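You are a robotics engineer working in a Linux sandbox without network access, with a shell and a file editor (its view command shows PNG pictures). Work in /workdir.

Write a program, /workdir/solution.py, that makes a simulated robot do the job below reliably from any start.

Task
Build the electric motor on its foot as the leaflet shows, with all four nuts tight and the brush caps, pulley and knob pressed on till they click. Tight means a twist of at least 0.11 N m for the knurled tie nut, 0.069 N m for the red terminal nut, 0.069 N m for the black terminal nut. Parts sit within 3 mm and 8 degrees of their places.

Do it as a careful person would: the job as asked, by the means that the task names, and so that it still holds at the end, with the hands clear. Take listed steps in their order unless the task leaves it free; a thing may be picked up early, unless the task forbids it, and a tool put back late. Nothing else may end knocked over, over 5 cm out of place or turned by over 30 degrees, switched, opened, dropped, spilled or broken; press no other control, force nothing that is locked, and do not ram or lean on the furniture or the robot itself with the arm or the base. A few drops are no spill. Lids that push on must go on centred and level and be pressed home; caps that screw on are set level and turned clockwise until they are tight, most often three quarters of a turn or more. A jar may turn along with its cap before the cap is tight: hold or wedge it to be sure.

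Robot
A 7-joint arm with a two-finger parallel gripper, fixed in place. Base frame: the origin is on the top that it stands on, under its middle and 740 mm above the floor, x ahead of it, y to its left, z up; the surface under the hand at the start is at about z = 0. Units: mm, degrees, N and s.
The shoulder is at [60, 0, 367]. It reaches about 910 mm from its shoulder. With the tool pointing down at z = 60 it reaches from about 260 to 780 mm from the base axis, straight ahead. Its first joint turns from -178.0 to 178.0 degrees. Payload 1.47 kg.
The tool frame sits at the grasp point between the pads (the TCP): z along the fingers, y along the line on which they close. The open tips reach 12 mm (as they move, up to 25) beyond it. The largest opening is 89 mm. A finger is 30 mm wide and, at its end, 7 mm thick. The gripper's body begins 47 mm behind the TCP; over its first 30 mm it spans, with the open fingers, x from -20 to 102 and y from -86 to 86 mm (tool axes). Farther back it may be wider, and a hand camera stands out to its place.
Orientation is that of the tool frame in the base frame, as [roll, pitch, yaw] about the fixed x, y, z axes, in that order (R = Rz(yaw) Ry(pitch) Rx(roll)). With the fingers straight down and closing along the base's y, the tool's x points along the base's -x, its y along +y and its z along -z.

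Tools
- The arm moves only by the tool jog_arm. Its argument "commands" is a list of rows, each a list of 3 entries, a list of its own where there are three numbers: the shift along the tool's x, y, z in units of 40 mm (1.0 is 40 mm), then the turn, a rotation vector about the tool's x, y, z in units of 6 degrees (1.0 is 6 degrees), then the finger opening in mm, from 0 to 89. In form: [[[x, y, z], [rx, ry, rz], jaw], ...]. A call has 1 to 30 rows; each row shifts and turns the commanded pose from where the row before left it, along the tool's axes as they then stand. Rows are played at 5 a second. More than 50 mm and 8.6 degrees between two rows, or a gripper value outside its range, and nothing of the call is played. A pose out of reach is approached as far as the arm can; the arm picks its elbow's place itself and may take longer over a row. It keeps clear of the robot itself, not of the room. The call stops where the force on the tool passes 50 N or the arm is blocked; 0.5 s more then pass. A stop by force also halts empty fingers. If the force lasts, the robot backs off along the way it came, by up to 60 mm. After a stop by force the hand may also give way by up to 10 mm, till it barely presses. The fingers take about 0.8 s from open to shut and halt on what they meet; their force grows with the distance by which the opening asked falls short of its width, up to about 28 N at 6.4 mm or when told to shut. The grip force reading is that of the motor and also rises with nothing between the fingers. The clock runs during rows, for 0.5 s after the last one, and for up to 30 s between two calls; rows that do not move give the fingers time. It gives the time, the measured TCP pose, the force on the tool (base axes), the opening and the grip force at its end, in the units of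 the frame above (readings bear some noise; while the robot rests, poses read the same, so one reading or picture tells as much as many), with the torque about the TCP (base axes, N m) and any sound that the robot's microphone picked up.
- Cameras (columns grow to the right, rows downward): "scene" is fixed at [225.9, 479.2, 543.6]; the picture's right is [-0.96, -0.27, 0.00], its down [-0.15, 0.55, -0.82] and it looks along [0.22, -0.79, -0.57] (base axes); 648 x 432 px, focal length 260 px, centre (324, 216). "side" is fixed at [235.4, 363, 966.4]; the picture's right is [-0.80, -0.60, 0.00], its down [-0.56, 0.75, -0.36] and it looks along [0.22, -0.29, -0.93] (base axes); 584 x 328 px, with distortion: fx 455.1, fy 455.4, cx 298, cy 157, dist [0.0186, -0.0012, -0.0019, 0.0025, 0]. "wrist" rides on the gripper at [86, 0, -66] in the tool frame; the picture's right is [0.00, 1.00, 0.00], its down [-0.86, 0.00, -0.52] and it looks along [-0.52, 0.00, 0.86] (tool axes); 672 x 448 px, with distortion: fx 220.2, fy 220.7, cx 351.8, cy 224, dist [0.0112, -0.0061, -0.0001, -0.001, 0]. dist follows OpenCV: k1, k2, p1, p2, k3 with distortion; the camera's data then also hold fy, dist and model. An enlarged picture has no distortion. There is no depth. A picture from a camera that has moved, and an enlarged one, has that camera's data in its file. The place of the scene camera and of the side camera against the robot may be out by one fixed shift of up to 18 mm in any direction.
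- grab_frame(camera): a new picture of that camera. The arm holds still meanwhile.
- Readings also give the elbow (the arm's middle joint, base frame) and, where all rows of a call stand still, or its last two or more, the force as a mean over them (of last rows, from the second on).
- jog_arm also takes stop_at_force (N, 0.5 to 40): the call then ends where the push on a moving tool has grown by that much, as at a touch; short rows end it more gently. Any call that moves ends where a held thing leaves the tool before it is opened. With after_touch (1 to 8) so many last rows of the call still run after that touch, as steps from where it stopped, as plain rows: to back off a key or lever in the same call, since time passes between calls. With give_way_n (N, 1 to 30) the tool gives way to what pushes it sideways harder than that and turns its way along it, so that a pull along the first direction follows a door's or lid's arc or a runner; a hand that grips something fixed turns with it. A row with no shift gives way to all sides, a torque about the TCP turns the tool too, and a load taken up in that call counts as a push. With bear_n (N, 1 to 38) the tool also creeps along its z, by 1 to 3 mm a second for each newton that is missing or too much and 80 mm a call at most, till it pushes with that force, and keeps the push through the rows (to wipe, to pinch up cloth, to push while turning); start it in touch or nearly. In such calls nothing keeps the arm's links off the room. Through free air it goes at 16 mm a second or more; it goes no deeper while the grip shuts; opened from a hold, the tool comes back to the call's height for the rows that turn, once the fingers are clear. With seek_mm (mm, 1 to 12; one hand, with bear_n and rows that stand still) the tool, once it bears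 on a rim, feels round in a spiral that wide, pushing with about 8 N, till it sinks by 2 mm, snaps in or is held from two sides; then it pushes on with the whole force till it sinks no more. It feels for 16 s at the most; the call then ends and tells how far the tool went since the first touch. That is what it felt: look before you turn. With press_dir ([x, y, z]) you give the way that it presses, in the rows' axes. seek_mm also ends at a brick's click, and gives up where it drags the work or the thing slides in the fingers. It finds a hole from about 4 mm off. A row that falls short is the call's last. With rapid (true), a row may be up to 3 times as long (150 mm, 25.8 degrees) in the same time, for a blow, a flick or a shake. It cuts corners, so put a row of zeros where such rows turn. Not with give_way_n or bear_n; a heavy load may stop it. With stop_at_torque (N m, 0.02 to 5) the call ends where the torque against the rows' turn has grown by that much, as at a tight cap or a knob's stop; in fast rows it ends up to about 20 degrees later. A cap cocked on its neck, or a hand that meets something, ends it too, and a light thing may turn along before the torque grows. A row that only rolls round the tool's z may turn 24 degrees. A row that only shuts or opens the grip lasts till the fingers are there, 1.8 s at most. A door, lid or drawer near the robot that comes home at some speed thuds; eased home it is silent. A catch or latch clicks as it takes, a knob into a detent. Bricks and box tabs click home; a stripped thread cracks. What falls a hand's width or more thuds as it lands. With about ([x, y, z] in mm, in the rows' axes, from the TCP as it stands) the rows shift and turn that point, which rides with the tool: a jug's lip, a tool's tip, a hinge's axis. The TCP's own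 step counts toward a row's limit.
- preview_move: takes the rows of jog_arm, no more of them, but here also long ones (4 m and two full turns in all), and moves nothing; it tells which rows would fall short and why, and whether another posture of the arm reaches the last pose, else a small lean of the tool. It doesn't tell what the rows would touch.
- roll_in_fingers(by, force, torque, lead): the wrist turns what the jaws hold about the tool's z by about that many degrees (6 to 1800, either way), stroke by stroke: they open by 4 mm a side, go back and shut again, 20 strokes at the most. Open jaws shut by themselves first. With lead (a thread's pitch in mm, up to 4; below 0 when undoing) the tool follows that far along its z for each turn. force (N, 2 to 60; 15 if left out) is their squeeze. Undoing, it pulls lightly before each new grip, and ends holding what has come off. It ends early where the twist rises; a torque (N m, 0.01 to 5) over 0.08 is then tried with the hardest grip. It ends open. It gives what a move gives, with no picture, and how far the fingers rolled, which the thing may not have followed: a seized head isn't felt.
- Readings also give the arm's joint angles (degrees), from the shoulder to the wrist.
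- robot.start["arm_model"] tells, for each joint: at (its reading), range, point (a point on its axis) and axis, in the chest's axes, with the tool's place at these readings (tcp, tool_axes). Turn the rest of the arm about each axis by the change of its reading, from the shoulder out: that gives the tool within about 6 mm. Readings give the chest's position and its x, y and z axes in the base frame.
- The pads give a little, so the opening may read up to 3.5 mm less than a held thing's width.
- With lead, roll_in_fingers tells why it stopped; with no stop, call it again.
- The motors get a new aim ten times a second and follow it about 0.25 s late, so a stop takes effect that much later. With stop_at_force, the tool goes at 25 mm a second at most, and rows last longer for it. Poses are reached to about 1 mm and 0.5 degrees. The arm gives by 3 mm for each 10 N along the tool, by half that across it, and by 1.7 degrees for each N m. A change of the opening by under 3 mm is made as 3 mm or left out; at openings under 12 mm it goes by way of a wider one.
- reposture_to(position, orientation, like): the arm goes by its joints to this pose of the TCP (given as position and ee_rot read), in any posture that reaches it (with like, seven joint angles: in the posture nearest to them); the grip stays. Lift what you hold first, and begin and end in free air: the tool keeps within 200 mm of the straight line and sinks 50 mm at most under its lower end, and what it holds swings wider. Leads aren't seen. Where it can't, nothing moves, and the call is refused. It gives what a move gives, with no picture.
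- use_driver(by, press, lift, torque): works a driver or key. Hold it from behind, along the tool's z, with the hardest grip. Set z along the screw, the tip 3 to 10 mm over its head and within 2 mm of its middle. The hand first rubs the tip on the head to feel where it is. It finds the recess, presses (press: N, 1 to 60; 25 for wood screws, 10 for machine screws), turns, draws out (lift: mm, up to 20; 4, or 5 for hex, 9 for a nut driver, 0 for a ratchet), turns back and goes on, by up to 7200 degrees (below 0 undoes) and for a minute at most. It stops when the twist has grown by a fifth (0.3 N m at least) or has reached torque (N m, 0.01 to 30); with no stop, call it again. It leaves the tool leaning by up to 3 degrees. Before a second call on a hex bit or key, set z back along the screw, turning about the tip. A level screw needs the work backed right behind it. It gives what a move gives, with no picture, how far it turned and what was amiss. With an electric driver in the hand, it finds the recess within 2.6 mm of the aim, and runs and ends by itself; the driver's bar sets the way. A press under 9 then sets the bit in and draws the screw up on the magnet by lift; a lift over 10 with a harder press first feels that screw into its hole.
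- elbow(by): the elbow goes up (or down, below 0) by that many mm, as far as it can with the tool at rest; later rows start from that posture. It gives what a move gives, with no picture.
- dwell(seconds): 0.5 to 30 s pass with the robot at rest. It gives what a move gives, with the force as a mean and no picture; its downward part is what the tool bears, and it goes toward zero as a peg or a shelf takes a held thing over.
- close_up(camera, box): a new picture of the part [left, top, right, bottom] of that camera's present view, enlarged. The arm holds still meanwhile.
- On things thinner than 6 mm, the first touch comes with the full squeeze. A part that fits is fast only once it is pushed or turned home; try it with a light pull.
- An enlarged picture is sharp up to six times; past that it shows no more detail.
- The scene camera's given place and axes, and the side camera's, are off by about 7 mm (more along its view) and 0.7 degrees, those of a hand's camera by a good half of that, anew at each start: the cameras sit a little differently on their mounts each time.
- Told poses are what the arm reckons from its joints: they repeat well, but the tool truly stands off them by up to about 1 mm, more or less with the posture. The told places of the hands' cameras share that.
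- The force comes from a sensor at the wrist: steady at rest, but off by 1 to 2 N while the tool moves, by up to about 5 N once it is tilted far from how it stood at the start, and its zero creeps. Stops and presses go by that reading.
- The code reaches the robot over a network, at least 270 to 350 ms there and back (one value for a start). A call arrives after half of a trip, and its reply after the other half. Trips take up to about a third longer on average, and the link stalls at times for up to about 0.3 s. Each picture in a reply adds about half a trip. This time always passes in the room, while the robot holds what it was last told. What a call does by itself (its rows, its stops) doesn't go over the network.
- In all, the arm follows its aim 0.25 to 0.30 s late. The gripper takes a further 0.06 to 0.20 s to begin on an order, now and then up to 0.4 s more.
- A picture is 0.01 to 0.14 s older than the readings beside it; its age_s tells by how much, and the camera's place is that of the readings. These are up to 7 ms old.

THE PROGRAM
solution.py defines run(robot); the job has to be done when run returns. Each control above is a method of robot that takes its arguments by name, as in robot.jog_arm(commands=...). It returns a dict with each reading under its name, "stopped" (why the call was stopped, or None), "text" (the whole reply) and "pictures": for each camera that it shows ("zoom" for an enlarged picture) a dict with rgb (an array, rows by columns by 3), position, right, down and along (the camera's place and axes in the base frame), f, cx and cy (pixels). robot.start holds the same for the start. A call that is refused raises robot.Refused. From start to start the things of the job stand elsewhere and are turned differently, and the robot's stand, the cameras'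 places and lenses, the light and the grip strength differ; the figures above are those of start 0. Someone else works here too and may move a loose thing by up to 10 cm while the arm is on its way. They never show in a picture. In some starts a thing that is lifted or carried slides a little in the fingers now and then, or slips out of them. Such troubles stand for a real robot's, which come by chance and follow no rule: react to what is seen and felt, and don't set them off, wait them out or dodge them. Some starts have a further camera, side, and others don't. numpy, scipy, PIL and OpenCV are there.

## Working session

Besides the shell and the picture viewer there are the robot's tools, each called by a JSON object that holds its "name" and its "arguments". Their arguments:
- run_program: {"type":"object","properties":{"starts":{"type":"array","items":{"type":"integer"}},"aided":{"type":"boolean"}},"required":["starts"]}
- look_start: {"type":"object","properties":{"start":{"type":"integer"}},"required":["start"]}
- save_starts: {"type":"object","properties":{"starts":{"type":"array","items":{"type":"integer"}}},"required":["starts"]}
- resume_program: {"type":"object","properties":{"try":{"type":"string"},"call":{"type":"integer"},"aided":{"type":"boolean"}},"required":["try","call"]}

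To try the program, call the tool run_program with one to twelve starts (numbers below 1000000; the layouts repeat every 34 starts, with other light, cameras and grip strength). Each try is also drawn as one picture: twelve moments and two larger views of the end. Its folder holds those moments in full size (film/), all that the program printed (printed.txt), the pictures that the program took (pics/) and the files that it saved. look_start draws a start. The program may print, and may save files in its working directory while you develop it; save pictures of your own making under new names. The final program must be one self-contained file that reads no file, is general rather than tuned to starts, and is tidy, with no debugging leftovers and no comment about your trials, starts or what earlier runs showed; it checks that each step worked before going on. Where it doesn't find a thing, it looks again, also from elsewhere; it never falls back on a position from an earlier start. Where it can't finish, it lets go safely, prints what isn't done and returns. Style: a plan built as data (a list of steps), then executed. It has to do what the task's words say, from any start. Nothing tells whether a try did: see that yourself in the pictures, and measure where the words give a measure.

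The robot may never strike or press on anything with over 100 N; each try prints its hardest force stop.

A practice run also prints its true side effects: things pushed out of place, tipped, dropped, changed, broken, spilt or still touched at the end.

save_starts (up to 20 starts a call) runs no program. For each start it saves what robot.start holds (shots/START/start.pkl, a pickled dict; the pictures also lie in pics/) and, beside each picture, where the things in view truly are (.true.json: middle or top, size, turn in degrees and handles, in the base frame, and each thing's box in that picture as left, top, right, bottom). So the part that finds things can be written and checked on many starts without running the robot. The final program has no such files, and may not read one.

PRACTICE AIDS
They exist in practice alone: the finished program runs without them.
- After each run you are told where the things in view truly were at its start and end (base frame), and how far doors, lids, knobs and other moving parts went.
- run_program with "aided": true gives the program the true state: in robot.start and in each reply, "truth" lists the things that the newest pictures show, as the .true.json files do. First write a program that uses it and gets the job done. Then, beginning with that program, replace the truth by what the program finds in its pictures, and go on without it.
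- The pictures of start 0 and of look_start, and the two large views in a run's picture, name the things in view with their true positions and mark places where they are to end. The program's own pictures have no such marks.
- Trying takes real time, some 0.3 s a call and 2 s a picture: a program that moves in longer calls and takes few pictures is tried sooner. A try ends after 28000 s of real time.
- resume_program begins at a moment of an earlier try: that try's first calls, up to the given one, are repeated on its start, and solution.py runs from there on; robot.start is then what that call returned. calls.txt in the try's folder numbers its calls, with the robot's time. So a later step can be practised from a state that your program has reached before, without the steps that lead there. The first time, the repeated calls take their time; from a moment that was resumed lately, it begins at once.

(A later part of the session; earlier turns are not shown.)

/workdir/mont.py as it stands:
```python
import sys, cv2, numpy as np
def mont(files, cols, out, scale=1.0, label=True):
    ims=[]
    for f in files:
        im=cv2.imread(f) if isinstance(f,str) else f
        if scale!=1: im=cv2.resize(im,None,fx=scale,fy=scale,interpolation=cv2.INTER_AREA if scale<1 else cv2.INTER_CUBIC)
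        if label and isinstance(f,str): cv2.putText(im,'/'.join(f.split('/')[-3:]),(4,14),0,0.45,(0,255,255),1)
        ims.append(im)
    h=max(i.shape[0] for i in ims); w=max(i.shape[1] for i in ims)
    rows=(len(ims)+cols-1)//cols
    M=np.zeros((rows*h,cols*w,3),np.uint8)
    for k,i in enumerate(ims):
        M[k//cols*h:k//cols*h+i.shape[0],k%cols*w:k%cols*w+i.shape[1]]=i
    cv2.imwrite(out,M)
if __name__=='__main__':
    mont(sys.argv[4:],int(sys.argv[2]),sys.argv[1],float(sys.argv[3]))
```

```bash
cd /workdir; ls; wc -l src/* dev/*.py
```

```text
dev
mont.py
pics
runs
shots
solution.py
src
start0
v
    9 src/00_head.py
  204 src/10_geometry.py
   46 src/20_shapes.py
  136 src/30_view.py
  144 src/40_arm.py
  100 src/50_foot.py
   54 dev/ba0.py
   30 dev/cam0.py
   44 dev/lib.py
    7 dev/m1.py
   26 dev/m2.py
    5 dev/m3.py
   24 dev/m4.py
   14 dev/m5.py
   10 dev/m6.py
    8 dev/t_foot.py
   45 dev/x0.py
  906 total
```

```bash
cd /workdir; cat src/00_head.py src/10_geometry.py src/20_shapes.py
```

```text
"""Builds the electric motor on its foot, step by step as the leaflet shows."""

from collections import namedtuple

import cv2
import numpy as np
from scipy import ndimage
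from scipy.optimize import least_squares
from scipy.spatial.transform import Rotation
# ---------------------------------------------------------------- geometry

UP = np.array([0.0, 0.0, 1.0])


def vec(*parts):
    return np.hstack(parts).astype(float)


def unit(v):
    return v / np.maximum(np.linalg.norm(v, axis=-1, keepdims=True), 1e-12)


def wrap(angle, period=360.0):
    return (angle + period / 2) % period - period / 2


def bearing(v):
    return float(np.degrees(np.arctan2(v[1], v[0])))


def turn(degrees):
    """The rotation matrix of a rotation vector given in degrees."""
    return cv2.Rodrigues(np.radians(np.asarray(degrees, float)))[0]


def turn_of(matrix):
    return np.degrees(Rotation.from_matrix(matrix).as_rotvec())


def spin(yaw):
    return turn([0, 0, yaw])


def pointing_down(yaw):
    """Tool axes with the fingers straight down and the camera's side at this bearing."""
    return spin(yaw) @ np.diag([1.0, -1.0, -1.0])


class Pose:
    """A place and three axes; calling it carries points out of its frame."""

    def __init__(self, p=(0, 0, 0), R=None):
        self.p = np.array(p, float)
        self.R = np.eye(3) if R is None else np.array(R, float)

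    def __call__(self, points):
        return np.asarray(points, float) @ self.R.T + self.p

    def __mul__(self, other):
        return Pose(self(other.p), self.R @ other.R)

    def inside(self, points):
        return (np.asarray(points, float) - self.p) @ self.R

    def inverse(self):
        return Pose(-self.p @ self.R, self.R.T)

    def shifted(self, shift):
        return Pose(self.p + shift, self.R)

    def raised(self, height):
        return self.shifted(height * UP)

    def at_height(self, z):
        return Pose(vec(self.p[:2], z), self.R)

    def towards(self, other, share):
        return Pose(self.p + share * (other.p - self.p), self.R @ turn(share * turn_of(self.R.T @ other.R)))

    def apart(self, other):
        return np.linalg.norm(other.p - self.p), np.linalg.norm(turn_of(self.R.T @ other.R))

    @property
    def yaw(self):
        return bearing(self.R[:, 0])

    @property
    def lean(self):
        return float(np.degrees(np.arccos(np.clip(self.R[2, 2], -1, 1))))


def flat(x, y, z=0.0, yaw=0.0):
    return Pose([x, y, z], spin(yaw))


def ring(radius, count):
    angle = (np.arange(count) + 0.5) * 2 * np.pi / count
    return radius * np.stack([np.cos(angle), np.sin(angle)], 1)


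def lattice(*axes):
    return np.stack(np.meshgrid(*axes, indexing='ij'), -1)


def with_z(xy, z):
    xy = np.asarray(xy, float)
    return np.concatenate([xy, np.broadcast_to(np.asarray(z, float), xy.shape[:-1])[..., None]], -1)


class Solid:
    """An upright prism, round (a radius) or a polygon (anticlockwise), with round holes (x, y, radius).

    marks tells which of its edges a picture shows well: t top rim, b bottom rim, s sides, h holes.
    """

    def __init__(self, outline, low, high, at=(0, 0), holes=(), marks='tbsh', paint=None):
        self.round = np.isscalar(outline)
        self.radius = float(outline) if self.round else None
        self.at = np.array(at, float)
        self.corners = self.at + (ring(outline, 24) if self.round else np.array(outline, float))
        self.low, self.high, self.holes, self.marks, self.paint = low, high, holes, marks, paint

    def beyond(self, xy):
        """How far these points lie outside the outline (below 0 inside)."""
        if self.round:
            return np.linalg.norm(xy - self.at, axis=-1) - self.radius
        side = np.roll(self.corners, -1, 0) - self.corners
        rel = xy[..., None, :] - self.corners
        along = np.clip((rel * side).sum(-1) / (side * side).sum(-1), 0, 1)
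        distance = np.linalg.norm(rel - along[..., None] * side, axis=-1).min(-1)
        straddles = (rel[..., 1] >= 0) != (rel[..., 1] >= side[:, 1])
        left = (rel[..., 0] * side[:, 1] - rel[..., 1] * side[:, 0]) * np.sign(side[:, 1]) < 0
        return np.where((straddles & left).sum(-1) % 2 == 1, -distance, distance)

    def distance(self, points):
        out = self.beyond(points[..., :2])
        over = np.maximum(points[..., 2] - self.high, self.low - points[..., 2])
        return np.hypot(np.maximum(out, 0), np.maximum(over, 0)) + np.minimum(np.maximum(out, over), 0)

    def hides(self, points, eye, slack=-0.15):
        """Whether the solid, grown by slack, stands between these points and the eye."""
        ray = eye - points
        rise = np.where(np.abs(ray[:, 2]) < 1e-6, 1e-6, ray[:, 2])
        ends = (np.array([[self.low - slack], [self.high + slack]]) - points[:, 2]) / rise
        first, last = np.clip(ends.min(0), 0, 1), np.clip(ends.max(0), 0, 1)
        across = ray[:, :2]
        if self.round:
            near = ((self.at - points[:, :2]) * across).sum(1) / ((across * across).sum(1) + 1e-9)
            share = np.clip(near, first, last)[:, None]
        else:
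            share = first[:, None] + (last - first)[:, None] * np.linspace(0, 1, 9)
        probe = points[:, None, :2] + share[..., None] * across[:, None]
        return (last > first) & (self.beyond(probe).min(1) < slack)

    def rim(self, step):
        """Points along the outline and the way that it runs there."""
        if self.round:
            return circle_rim(self.at, self.radius, step)
        points, ways = [], []
        for a, b in zip(self.corners, np.roll(self.corners, -1, 0)):
            count = max(1, int(np.linalg.norm(b - a) / step))
            points.append(a + (b - a) * ((np.arange(count) + 0.5) / count)[:, None])
            ways.append(np.tile(unit(b - a), (count, 1)))
        return np.vstack(points), np.vstack(ways)

    def edges(self, eye, step):
        """Lists of (points, directions) on the edges that face the eye."""
        found = []
        xy, way = self.rim(step)
        facing = ((eye[:2] - xy) * way[:, ::-1] * [1, -1]).sum(1) > 0
        for mark, z, open_side in (('t', self.high, eye[2] > self.high), ('b', self.low, eye[2] < self.low)):
            if mark in self.marks:
                keep = facing | open_side
                found.append((with_z(xy[keep], z), with_z(way[keep], 0)))
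        if 'h' in self.marks and not self.low <= eye[2] <= self.high:
            for x, y, radius in self.holes:
                xy, way = circle_rim(np.array([x, y]), radius, step * 0.6)
                found.append((with_z(xy, self.high if eye[2] > self.high else self.low), with_z(way, 0)))
        reach = np.linalg.norm(eye[:2] - self.at)
        if 's' in self.marks and self.round and reach > 2 * self.radius:
            to_eye, sine = unit(eye[:2] - self.at), self.radius / reach
            count = max(1, int((self.high - self.low) * reach / np.linalg.norm(eye - vec(self.at, 0)) / step))
            z = self.low + (self.high - self.low) * (np.arange(count) + 0.5) / count
            for side in (-1, 1):
                out = sine * to_eye + side * np.sqrt(1 - sine ** 2) * to_eye[::-1] * [-1, 1]
                found.append((with_z(np.tile(self.at + self.radius * out, (count, 1)), z), np.tile(UP, (count, 1))))
        return found


def circle_rim(centre, radius, step):
    out = ring(1.0, max(10, int(2 * np.pi * radius / step)))
    return centre + radius * out, out[:, ::-1] * [-1, 1]


def slab(length, width, corner=0.0):
    x, y = length / 2, width / 2
    if not corner:
        return [(x, -y), (x, y), (-x, y), (-x, -y)]
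    return mirrored([(x - corner, -y), (x, corner - y), (x, y - corner), (x - corner, y)])


def mirrored(half):
    return list(half) + [(-x, y) for x, y in reversed(half)]


def hidden(points, eye, screens, slack=-0.15):
    """Which points the (pose, solids) pairs hide from the eye."""
    out = np.zeros(len(points), bool)
    for pose, solids in screens:
        local, local_eye = pose.inside(points), pose.inside(eye)
        for solid in solids:
            out |= solid.hides(local, local_eye, slack)
    return out
# ---------------------------------------------------------------- the kit

PLATE_TOP = 14.0
ROD, PIN, HOLDER, FRONT = 42.0, (24.0, 41.0), 13.0, -52.0
RED_POST, BLACK_POST, SWITCH_POST = (-58.0, FRONT), (-14.0, FRONT), (48.0, FRONT)


def post(radius, low, tip, flat_radius, at=(0, 0)):
    """A pin with a pointed end."""
    return [Solid(radius, low, tip - 2.2, at, marks='s'), Solid(flat_radius, tip - 2.2, tip, at, marks='t')]


FOOT = [Solid(slab(152, 132, 3), 0, 13, (0, -6.3), marks=''),
        Solid(slab(146, 126, 3), 13, PLATE_TOP, (0, -6.3), marks=''),
        Solid(slab(190, 18), 0, 5, marks=''),
        Solid(9, PLATE_TOP, 24, holes=[(0, 0, 2.2)]),
        Solid(11, PLATE_TOP, 19, RED_POST), Solid(11, PLATE_TOP, 19, BLACK_POST),
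        Solid(17, PLATE_TOP, 17, SWITCH_POST),
        *post(2.5, 19, 26, 1.4, RED_POST), *post(2.5, 19, 26, 1.4, BLACK_POST), *post(2, 17, 38, 0.9, SWITCH_POST),
        *post(2.5, PLATE_TOP, 75, 1.4, (-ROD, 0)), *post(2.5, PLATE_TOP, 75, 1.4, (ROD, 0)),
        *post(2, PLATE_TOP, 34, 0.9, (-PIN[0], PIN[1])), *post(2, PLATE_TOP, 34, 0.9, PIN)]
FOOT_HOLES = np.array([(12.7 * i, 12.7 * j - 6.0, PLATE_TOP - 0.5) for i in range(-5, 6) for j in range(-4, 5)
                       if (j > -3 or 0 <= i <= 2) and not (j in (0, 1) and abs(i) in (0, 3))])

SHAPES = {
    'steel spacer': [Solid(6.9, 0, 11.9, holes=[(0, 0, 3)])],
    'brass spacer': [Solid(6.9, 0, 15.9, holes=[(0, 0, 3)])],
    'field core': [Solid(mirrored([(30, -27), (52, -14), (52, 14), (41, 20.5), (41, 50), (38, 53), (30.5, 53),
                                   (30.5, 27)]), 0, 18, holes=[(-ROD, 0, 2.8), (ROD, 0, 2.8), (0, 0, 19.5)])],
    'field coil': [Solid(slab(11, 24, 1.5), 0, 43, (x, 0), [(x, 0, 2.4)]) for x in (-24, 24)]
    + [Solid(slab(37, 17), 13, 29, marks='')],
    'armature': [Solid(17, 33, 39.6, marks='ts'), Solid(18, 12, 29, marks='bs'), Solid(2, 0, 12, marks=''),
                 *post(2, 39.6, 86, 0.9)],
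    'brush plate': [Solid(mirrored([(16, -24), (53, -9), (53, 9), (16, 24)]), 0, 2.9, marks='th',
                          holes=[(-ROD, 0, 2.9), (ROD, 0, 2.9), (0, 0, 2.4)])]
    + [Solid(4.8, 2.9, 11, (0, y), [(0, y, 3.3)], marks='th') for y in (-HOLDER, HOLDER)],
    'tie nut': [Solid(9.6, 0, 10, holes=[(0, 0, 2.8)])],
    'carbon brush': [Solid(3, 0, 24)],
    'brush cap': [Solid(7, 0, 16.5)],
    'pulley': [Solid(13, 0, 9.3), Solid(6, 9.3, 12.8)],
    'red nut': [Solid(9.3, 0, 12, holes=[(0, 0, 2.85)])],
    'black nut': [Solid(9.3, 0, 12, holes=[(0, 0, 2.85)])],
    'switch wheel': [Solid(15.5, 0, 2.5, marks='t'), Solid(6.8, 2.5, 12, holes=[(0, 0, 2.4)])],
    'switch knob': [Solid(8, 0, 11.5), Solid(6.5, 11.5, 13, marks='t')],
    'brush block': [Solid(slab(72, 28, 3), 0, 12)],
}
```

```bash
cd /workdir; cat src/30_view.py src/40_arm.py src/50_foot.py; cat dev/lib.py
```

```text
# ---------------------------------------------------------------- pictures

class View:
    """A picture with its camera. The mount corrects the camera's told place."""

    def __init__(self, picture, mount=None, screens=()):
        self.rgb = np.ascontiguousarray(picture['rgb'])
        u, _, vt = np.linalg.svd(np.stack([picture['right'], picture['down'], picture['along']], 1))
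        self.told = Pose(picture['position'], u @ vt)
        self.camera = self.told * (mount or Pose())
        self.focal = np.array([picture['f'], picture.get('fy', picture['f'])], float)
        self.centre = np.array([picture['cx'], picture['cy']], float) - 0.5
        self.dist = picture.get('dist')
        self.size = np.array(self.rgb.shape[1::-1])
        self.screens = list(screens)
        self.tones = {}

    @property
    def eye(self):
        return self.camera.p

    def project(self, points, camera=None):
        local = (camera or self.camera).inside(points)
        xy = local[..., :2] / np.maximum(local[..., 2:], 1e-3)
        if self.dist is not None:
            k1, k2, p1, p2, k3 = self.dist
            x, y = xy[..., 0], xy[..., 1]
            r = np.minimum(x * x + y * y, 4.0)
            xy = xy * (1 + r * (k1 + r * (k2 + r * k3)))[..., None] + (r < 4.0)[..., None] * np.stack(
                [2 * p1 * x * y + p2 * (r + 2 * x * x), p1 * (r + 2 * y * y) + 2 * p2 * x * y], -1)
        return np.clip(xy * self.focal + self.centre, -1e4, 1e4)

    def on_level(self, pixels, z):
        """Where the rays of these pixels meet the level z."""
        xy = (np.asarray(pixels, float) - self.centre) / self.focal
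        ray = with_z(xy, 1) @ self.camera.R.T
        return self.eye + ray * ((z - self.eye[2]) / ray[..., 2])[..., None]

    def holds(self, pixels, margin=2):
        return ((pixels >= margin) & (pixels <= self.size - 1 - margin)).all(-1)

    def scale(self, point):
        """Pixels to the millimetre at this point."""
        return self.focal[0] / max(self.camera.inside(point)[2], 1.0)

    def tone(self, blur):
        """The picture, smoothed, on a scale on which light and shade keep a contrast's size."""
        if blur not in self.tones:
            self.tones[blur] = np.log(cv2.GaussianBlur(self.rgb.astype(np.float32), (0, 0), blur) + 24)
        return self.tones[blur]

    def sample(self, pixels, image=None):
        image = self.rgb if image is None else image
        grid = pixels.reshape(-1, pixels.shape[-2], 2).astype(np.float32)
        rows = [cv2.remap(image, grid[i:i + 30000], None, cv2.INTER_LINEAR, borderMode=cv2.BORDER_REPLICATE)
                for i in range(0, len(grid), 30000)]
        return np.concatenate(rows).reshape(pixels.shape[:-1] + image.shape[2:])

    def edges(self, solids, pose, step, screens=()):
        """Points (in the thing's frame) on its edges in plain sight, and the edges' normals in the picture."""
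        eye = pose.inside(self.eye)
        found = [edge for solid in solids for edge in solid.edges(eye, step)]
        points, ways = np.vstack([edge[0] for edge in found]), np.vstack([edge[1] for edge in found])
        pixels = self.project(pose(points))
        keep = self.holds(pixels, 4) & ~hidden(points, eye, [(Pose(), solids)])
        keep &= ~hidden(pose(points), self.eye, self.screens + list(screens), 0.4)
        along = unit(self.project(pose(points + 0.1 * ways)) - pixels)
        return points[keep], along[keep, ::-1] * [-1, 1]

    def contrast(self, pixels, normals, offsets, blur):
        """The colour step across each edge at these offsets along its normal, smoothed along the edge."""
        along = normals[:, ::-1] * [1, -1]
        line = pixels[:, None] + normals[:, None] * offsets[None, :, None]
        image, step = self.tone(blur), 0
        for slide in (-1.2 * blur, 1.2 * blur):
            centre = line + slide * along[:, None]
            step = step + (self.sample(centre + blur * normals[:, None], image)
                           - self.sample(centre - blur * normals[:, None], image))
        return np.linalg.norm(step, axis=-1) / 2

    def find_edges(self, pixels, normals, reach):
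        """For each expected edge, the offset in pixels of the likeliest true one, and its contrast."""
        blur = 1.0 if reach < 9 else 2.0
        offsets = np.arange(-np.ceil(reach) - 1, np.ceil(reach) + 1.1, 0.5 * blur)
        step = self.contrast(pixels, normals, offsets, blur)
        before, here, after = step[:, :-2], step[:, 1:-1], step[:, 2:]
        merit = ((here >= before) & (here > after)) * np.sqrt(here) * np.exp(-0.7 * (offsets[1:-1] / reach) ** 2)
        rows, best = np.arange(len(pixels)), merit.argmax(1)
        before, here, after = before[rows, best], here[rows, best], after[rows, best]
        between = 0.5 * (before - after) / np.minimum(before + after - 2 * here, -1e-6)
        return offsets[best + 1] + np.clip(between, -1, 1) * 0.5 * blur, here * (merit.max(1) > 0)


Fit = namedtuple('Fit', 'pose support seen')
FAINT = 0.035


def nudged(pose, change, axes):
    return Pose(pose.p + axes @ change[:3], turn(axes @ change[3:]) @ pose.R)


def fit_edges(views, solids, pose, freedom, reaches=(2.0, 1.2, 0.7, 0.45), axes=np.eye(3), screens=()):
    """Moves a thing till its edges lie on the pictures' edges.

    freedom gives, for shifts along and turns about the axes, how far each may plausibly go (0: fixed).
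    The support is the share of its edges that the pictures bear out.
    """
    freedom = np.array(freedom, float)
    free = np.flatnonzero(freedom)
    change, support, seen = np.zeros(6), 0.0, 0
    step = max(0.8, sum(np.ptp(solid.corners, axis=0).max() for solid in solids) / 110)
    for reach in reaches:
        now, rows, gaps, strengths = nudged(pose, change, axes), [], [], []
        for view in views:
            points, normals = view.edges(solids, now, step, screens)
            if len(points):
                pixels, scale = view.project(now(points)), view.scale(now.p)
                offsets, strength = view.find_edges(pixels, normals, max(reach * scale, 1.5))
                slopes = [((view.project(nudged(pose, change + 0.01 * np.eye(6)[i], axes)(points)) - pixels)
                           * normals).sum(1) / 0.01 for i in free]
                width = max(reach * scale / 3, 0.6)
                rows.append(np.stack(slopes, 1) / width)
                gaps.append(offsets / width)
                strengths.append(strength)
        seen = sum(map(len, gaps))
        if seen < 12:
            return Fit(now, 0.0, seen)
        rows, gaps, strength = np.vstack(rows), np.hstack(gaps), np.hstack(strengths)
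        trust, move = np.clip(strength / (3 * FAINT), 0, 1) ** 2, np.zeros(len(free))
        for _ in range(8):
            weight = 0.25 * trust / (1 + (gaps - rows @ move) ** 2) ** 1.5
            move = np.linalg.solve(rows.T @ (rows * weight[:, None]) + np.diag(freedom[free] ** -2.0),
                                   rows.T @ (weight * gaps) - change[free] / freedom[free] ** 2)
        change[free] += move
        support = float(np.mean((np.abs(gaps - rows @ move) < 1.6) * np.clip(strength / FAINT - 0.7, 0, 1)))
    return Fit(nudged(pose, change, axes), support, seen)
# ---------------------------------------------------------------- the arm

WIDEST = 89.0
YAW_LIMIT = 140.0


class Trouble(Exception):
    """A step did not work out as planned."""


def tip_reach(gap):
    """How far the finger tips reach beyond the TCP at this opening."""
    return np.sqrt(55.0 ** 2 - (gap / 2 - 9) ** 2) - 30.0


def hand_boxes(gap, narrowest=None):
    """The hand as boxes [low corner, high corner] in the tool frame, over a range of openings."""
    narrowest = gap if narrowest is None else narrowest
    inner, outer = narrowest / 2, gap / 2
    tip, short = max(tip_reach(gap), tip_reach(narrowest)), min(tip_reach(gap), tip_reach(narrowest))
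    finger = [(16, 0, 7, 11, 0), (16, 0, 15, 43, 10.5), (15, 2, 20, 53, 42), (15, 2, 36, 76, 51), (8, 30, 55, 100, 60)]
    boxes = []
    for x, near, far, back, front in finger:
        boxes.append([(-x, inner + near, short - back), (x, outer + far, tip - front)])
        boxes.append([(-x, -outer - far, short - back), (x, -inner - near, tip - front)])
    return np.array(boxes + [[(-28, -53, -90), (28, 53, -47)], [(-39, -53, -160), (39, 53, -90)],
                             [(-63, -19, -130), (-30, 19, -88)], [(74, -18, -110), (116, 18, -70)],
                             [(30, -8, -140), (90, 8, -92)], [(-46, -46, -300), (46, 46, -160)]], float)


def hand_solids(gap):
    return [Solid(slab(*(high - low)[:2]), low[2], high[2], (low + high)[:2] / 2) for low, high in hand_boxes(gap)[:11]]


def box_distances(points, boxes):
    """The distance of the nearest point from each box."""
    out = np.maximum(boxes[:, None, 0] - points, points - boxes[:, None, 1])
    return (np.linalg.norm(np.maximum(out, 0), axis=-1) + np.minimum(out.max(-1), 0)).min(1)


def swing_of(tool):
    """The rotation vector, level, that leans a tool pointing straight down into this one."""
    axis = np.cross(-UP, tool.R[:, 2])
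    return unit(axis) * np.degrees(np.arctan2(np.linalg.norm(axis), -tool.R[2, 2]))


def heading_of(tool):
    return bearing((turn(-swing_of(tool)) @ tool.R)[:, 0])


class Arm:
    """Moves the hand through poses of the base frame and keeps the latest readings."""

    def __init__(self, robot):
        self.robot = robot
        self.read(robot.start)
        self.aim, self.jaw = self.tool, min(self.gap, WIDEST)
        model = robot.start['arm_model']
        points, axes = np.array(model['point']), np.array(model['axis'])
        self.shoulder = points[1] + np.array(robot.start['chest position'])
        self.upper, self.fore = np.linalg.norm(points[3] - points[1]), np.linalg.norm(points[4] - points[3])
        folded = turn(axes[3] * (model['range'][3][1] - model['at'][3])) @ (points[4] - points[3])
        self.shortest = np.linalg.norm(points[3] + folded - points[1])
        self.hand_length = (np.array(model['tcp']) - points[5]) @ axes[6]
        self.wrist_offset = np.linalg.norm(np.cross(np.array(model['tcp']) - points[5], axes[6]))

    def read(self, reply):
        self.tool = Pose(reply['position'], Rotation.from_euler('xyz', reply['ee_rot'], degrees=True).as_matrix())
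        self.gap, self.joints = reply['finger_gap'], reply['joint angles']
        self.force = np.array(reply.get('mean force', reply['contact_force']), float)
        self.torque = np.array(reply['ft_torque'], float)
        self.stopped, self.text = reply['stopped'], reply['text']

    def bearing_of(self, tool):
        return bearing(tool.p - self.shoulder)

    def twist_of(self, tool):
        """The camera's side against the way out from the shoulder; the last joint can't pass 180 degrees."""
        return wrap(heading_of(tool) - self.bearing_of(tool))

    def wrist_of(self, tool):
        out, along = unit((tool.p - self.shoulder) * [1, 1, 0]), tool.R[:, 2]
        return tool.p - self.hand_length * along - self.wrist_offset * unit(out - (out @ along) * along)

    def elbow_of(self, tool):
        span = self.wrist_of(tool) - self.shoulder
        length, way = np.linalg.norm(span), unit(span)
        along = min((length ** 2 + self.upper ** 2 - self.fore ** 2) / (2 * length), self.upper)
        return self.shoulder + along * way + np.sqrt(self.upper ** 2 - along ** 2) * unit(UP - way[2] * way)

    def slack(self, tool):
        """By how many millimetres the pose lies within the arm's reach."""
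        span = np.linalg.norm(self.wrist_of(tool) - self.shoulder)
        return min(self.upper + self.fore - 6 - span, span - self.shortest - 12)

    def between(self, start, end, share):
        """A pose on the straight way that keeps the last joint within its range."""
        twists = [self.twist_of(start), self.twist_of(end)]
        if start is self.aim:
            twists[0] = wrap(twists[0] + self.joints[6]) - self.joints[6]
        swings = [spin(-self.bearing_of(pose)) @ swing_of(pose) for pose in (start, end)]
        place = Pose(start.p + share * (end.p - start.p))
        out = self.bearing_of(place)
        return Pose(place.p, turn(spin(out) @ (swings[0] + share * (swings[1] - swings[0])))
                    @ pointing_down(out + twists[0] + share * (twists[1] - twists[0])))

    def rows(self, poses, step, jaw):
        rows, here = [], self.aim
        for pose in poses:
            start = here
            shift, angle = start.apart(pose)
            count = int(max(1, np.ceil(shift / step), np.ceil(angle / 8.3)))
            for i in range(count):
                there = start.towards(pose, (i + 1) / count)
                rows.append([(here.inside(there.p) / 40).tolist(), (turn_of(here.R.T @ there.R) / 6).tolist(), jaw])
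                here = there
        return rows

    def play(self, poses, step=40.0, jaw=None, rest=0, **options):
        """Goes through the poses. Returns whether the arm got to their end unstopped."""
        self.jaw = self.jaw if jaw is None else float(np.clip(jaw, 0, WIDEST))
        rows = self.rows(poses, step, self.jaw) + [[[0, 0, 0], [0, 0, 0], self.jaw]] * rest
        for i in range(0, len(rows), 30):
            self.read(self.robot.jog_arm(commands=rows[i:i + 30], **options))
            if self.stopped:
                self.aim = self.tool
                return False
        goal = poses[-1] if poses else self.aim
        shift, angle = goal.apart(self.tool)
        arrived = shift < 6 and angle < 3
        self.aim = goal.towards(self.tool, 0.25) if arrived and not options.get('bear_n') else self.tool
        return arrived

    def set_jaw(self, jaw):
        self.play([], jaw=jaw, rest=1)

    def settle(self, goal, within=0.45):
        """Brings the measured pose close to the goal; the joints stick a little, so each try starts from above."""
        for _ in range(3):
            miss = goal.p - self.tool.p
            if np.linalg.norm(miss[:2]) < within and abs(miss[2]) < 0.8 and goal.apart(self.tool)[1] < 0.45:
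                break
            aim = Pose(self.aim.p + 0.7 * miss, turn(0.7 * turn_of(goal.R @ self.tool.R.T)) @ self.aim.R)
            self.play([aim.shifted(-3 * aim.R[:, 2]), aim], rest=1)
# ---------------------------------------------------------------- the foot and the hand camera's mount

def opponent(rgb):
    """Lightness, red against green and yellow against blue, each free of the light's strength."""
    tone = np.log(rgb.astype(np.float32) + 24)
    return np.stack([tone.mean(-1), tone[..., 0] - tone[..., 1], tone[..., 1] - tone[..., 2]], -1)


def foot_colours(xy):
    """The foot from above, as opponent colours against the bench."""
    patches = [(FOOT[0], (0, 0.3, 0.5)), (FOOT[1], (-0.5, 0.08, 0.03)), (FOOT[3], (0.1, 0.2, 0.8)),
               (FOOT[4], (0, 0.9, 0.1)), (FOOT[6], (-0.2, 0.5, 0.25))]
    colours = np.zeros(xy.shape[:-1] + (3,), np.float32)
    for solid, colour in patches:
        colours[solid.beyond(xy) < 0] = colour
    return colours


def guess_feet(view, count=3):
    """The places on the bench that look most like the foot, with their likeness."""
    cell, weights = 3.0, np.float32([0.35, 1.0, 0.7])
    grid = lattice(np.arange(-300, 951, cell), np.arange(-900, 901, cell))
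    points = with_z(grid, PLATE_TOP + 2)
    pixels = view.project(points)
    inside = view.holds(pixels) & (view.camera.inside(points)[..., 2] > 50)
    plan = opponent(view.sample(pixels)) * weights
    plan[~inside] = np.median(plan[inside], 0)
    plan += np.random.default_rng(0).normal(0, 0.02, plan.shape).astype(np.float32)
    patch = lattice(*[np.arange(-96, 97, cell)] * 2)
    best, best_yaw = -1.0, 0.0
    for yaw in range(0, 360, 8):
        template = cv2.GaussianBlur(foot_colours(patch @ spin(yaw)[:2, :2]) * weights, (0, 0), 1.0)
        likeness = cv2.matchTemplate(plan, template, cv2.TM_CCOEFF_NORMED)
        best_yaw, best = np.where(likeness > best, yaw, best_yaw), np.maximum(best, likeness)
    peaks = np.argwhere(best == ndimage.maximum_filter(best, 21))
    peaks = sorted(map(tuple, peaks), key=lambda peak: -best[peak])[:count]
    half = len(patch) // 2
    return [(float(best[i, j]), flat(*grid[i + half, j + half], 0, best_yaw[i, j])) for i, j in peaks]


def lay_on_holes(view, foot, shift=16, swivel=9):
    """The pose near this one at which the foot's holes fall on wood-coloured spots."""
    cell, half = 0.5, 110
    patch = with_z(lattice(*[np.arange(-half, half, cell)] * 2), FOOT_HOLES[0, 2])
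    wood = opponent(view.sample(view.project(foot(patch))))[..., 1:].sum(-1)
    spots = np.clip(cv2.GaussianBlur(wood, (0, 0), 1.3 / cell) - cv2.GaussianBlur(wood, (0, 0), 3.5 / cell), -0.1, 0.1)
    shifts = lattice(*[np.arange(-shift, shift + 0.1)] * 2).reshape(-1, 2)
    best = (-np.inf, foot)
    for yaw in np.arange(-swivel, swivel + 0.1):
        for scale in (0.96, 0.98, 1.0, 1.02, 1.04):
            holes = scale * FOOT_HOLES[:, :2] @ spin(yaw)[:2, :2].T
            index = np.round((shifts[:, None] + holes + half) / cell).astype(int)
            score = spots[index[..., 0], index[..., 1]].mean(1)
            if score.max() > best[0]:
                best = (score.max(), foot * flat(*shifts[score.argmax()], 0, yaw))
    return best[1]


def find_holes(view, foot, screens=()):
    """The foot's holes that the picture shows near their expected places: their points and pixels."""
    patch = with_z(lattice(*[np.arange(-5.5, 5.6, 0.25)] * 2), 0)
    radius = np.linalg.norm(patch, axis=-1)
    centres = foot(FOOT_HOLES)
    clear = ~hidden(centres, view.eye, [(foot, FOOT[3:])] + view.screens + list(screens), 2.0)
    for _ in range(2):
        pixels = view.project(centres[:, None, None] + patch)
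        rgb = view.sample(pixels).astype(float)
        wood = rgb[..., 0] - rgb[..., 2]
        ground = np.median(wood[:, radius > 4], 1)[:, None, None]
        peak = np.percentile(wood[:, radius < 4], 93, 1)[:, None, None]
        share = (wood - ground) / np.maximum(peak - ground, 1)
        spot = np.clip(2 * share - 0.5, 0, 1) * (radius < 4.5)
        area = spot.sum((1, 2))
        centres = centres + (spot[..., None] * patch).sum((1, 2)) / np.maximum(area, 1)[:, None]
    good = (clear & view.holds(pixels).all((1, 2)) & ((peak - ground).ravel() > 9) & (np.abs(area / 16 - 12.5) < 5)
            & (np.percentile(share[:, radius > 4], 97, 1) < 0.4))
    return FOOT_HOLES[good], view.project(centres[good])


def fit_foot(views, foot, mount):
    """Fits the foot's place and the camera's mount to the holes. Also gives how many agree in the last view."""
    state = vec(mount.p, turn_of(mount.R), foot.p, foot.yaw)
    usual = np.array([5, 5, 10, 0.5, 0.5, 0.5])

    def poses(x):
        return flat(*x[6:]), Pose(x[:3], turn(x[3:6]))

    def misses(x, sightings):
        place, seat = poses(x)
        return [(view.project(place(points), view.told * seat) - pixels) / view.scale(place.p)
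                for view, (points, pixels) in zip(views, sightings)]

    for _ in range(2):
        foot, mount = poses(state)
        for view in views:
            view.camera = view.told * mount
        sightings = [find_holes(view, foot) for view in views]
        state = least_squares(lambda x: np.hstack([np.vstack(misses(x, sightings)).ravel(), 0.6 * x[:6] / usual,
                                                   0.6 * x[8] / 2]), state, loss='soft_l1', f_scale=0.4).x
    return *poses(state), int((np.linalg.norm(misses(state, sightings)[-1], axis=1) < 0.8).sum())
import glob, pickle, sys, os
sys.path.insert(0,'/workdir')
for _f in sorted(glob.glob('/workdir/src/[0-8]*.py')): exec(compile(open(_f).read(),_f,'exec'))
from mont import mont
def overlay(view, items, up=1, color=(0,255,0), crop=None):
    im=cv2.resize(view.rgb,None,fx=up,fy=up,interpolation=cv2.INTER_CUBIC)[:,:,::-1].copy()
    for it in items:
        pose,solids=it[:2]
        pts,n=view.edges(solids,pose,1.0 if up*view.scale(pose.p)>4 else 2.0)
        for u in (view.project(pose(pts))+.5)*up-.5: cv2.circle(im,tuple(np.round(u*8).astype(int)),5,it[2] if len(it)>2 else color,-1,cv2.LINE_AA,3)
    if crop is not None:
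        u=((view.project(crop[0])+.5)*up).astype(int); h=crop[1]; im=cv2.copyMakeBorder(im,h,h,h,h,0)[max(0,u[1]):max(0,u[1])+2*h,max(0,u[0]):max(0,u[0])+2*h]
    return im
def ortho(view,pose,half,res,step=5):
    gx=np.arange(-half[0],half[0]+1e-6,res); gy=np.arange(half[1],-half[1]-1e-6,-res); X,Y=np.meshgrid(gx,gy)
    im=view.sample(view.project(pose(np.stack([X,Y,0*X],-1))))[:,:,::-1].copy()
    if step:
      for x in np.arange(-(half[0]//step)*step,half[0],step):
        u=int(round((x+half[0])/res)); im[::4,u]=(0,255,255) if x else (0,0,255); cv2.putText(im,'%d'%x,(u+1,10),0,.35,(255,255,0),1)
      for y in np.arange(-(half[1]//step)*step,half[1],step):
        v=min(int(round((half[1]-y)/res)),im.shape[0]-1); im[v,::4]=(0,255,255) if y else (0,0,255); cv2.putText(im,'%d'%y,(1,v-1),0,.35,(255,255,0),1)
    return im
def shape_fit(views, make, x0, reaches=(1.5,1,.6,.4,.3), sig=None, step=.6):
    """make(x)->(pose,solids). numeric fit of any parameters by distance to re-sampled edges"""
    x=np.array(x0,float); x0=x.copy()
    for reach in reaches:
        pose,solids=make(x); obs=[]
        for v in views:
            pts,n=v.edges(solids,pose,step)
            if not len(pts): continue
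            px=v.project(pose(pts)); sc=v.scale(pose.p); off,st=v.find_edges(px,n,max(1.5,reach*sc)); 
            J=[]
            for i in range(len(x)):
                y=x.copy(); y[i]+=.002; p2,s2=make(y); eye=p2.inside(v.eye)
                q=np.vstack([e[0] for s in s2 for e in s.edges(eye,step)])
                from scipy.spatial import cKDTree
                d,k=cKDTree(q).query(pts); j=((v.project(p2(q[k]))-px)*n).sum(1)/.002; j[d>.02]=0; J.append(j)
            obs.append((np.stack(J,1)/sc,off/sc,st))
        J=np.vstack([o[0] for o in obs]); r=np.hstack([o[1] for o in obs]); st=np.hstack([o[2] for o in obs]); m=np.zeros(len(x)); t=np.clip(st/.1,0,1)**2
        for _ in range(10):
            w=t/(1+((r-J@m)/(reach/3))**2)**1.5; m=np.linalg.solve(J.T@(J*w[:,None])+.05*np.eye(len(x)),J.T@(w*r))
        x+=m
    return x, np.median(np.abs(r-J@m))
np.set_printoptions(precision=2,suppress=True,linewidth=160)
```

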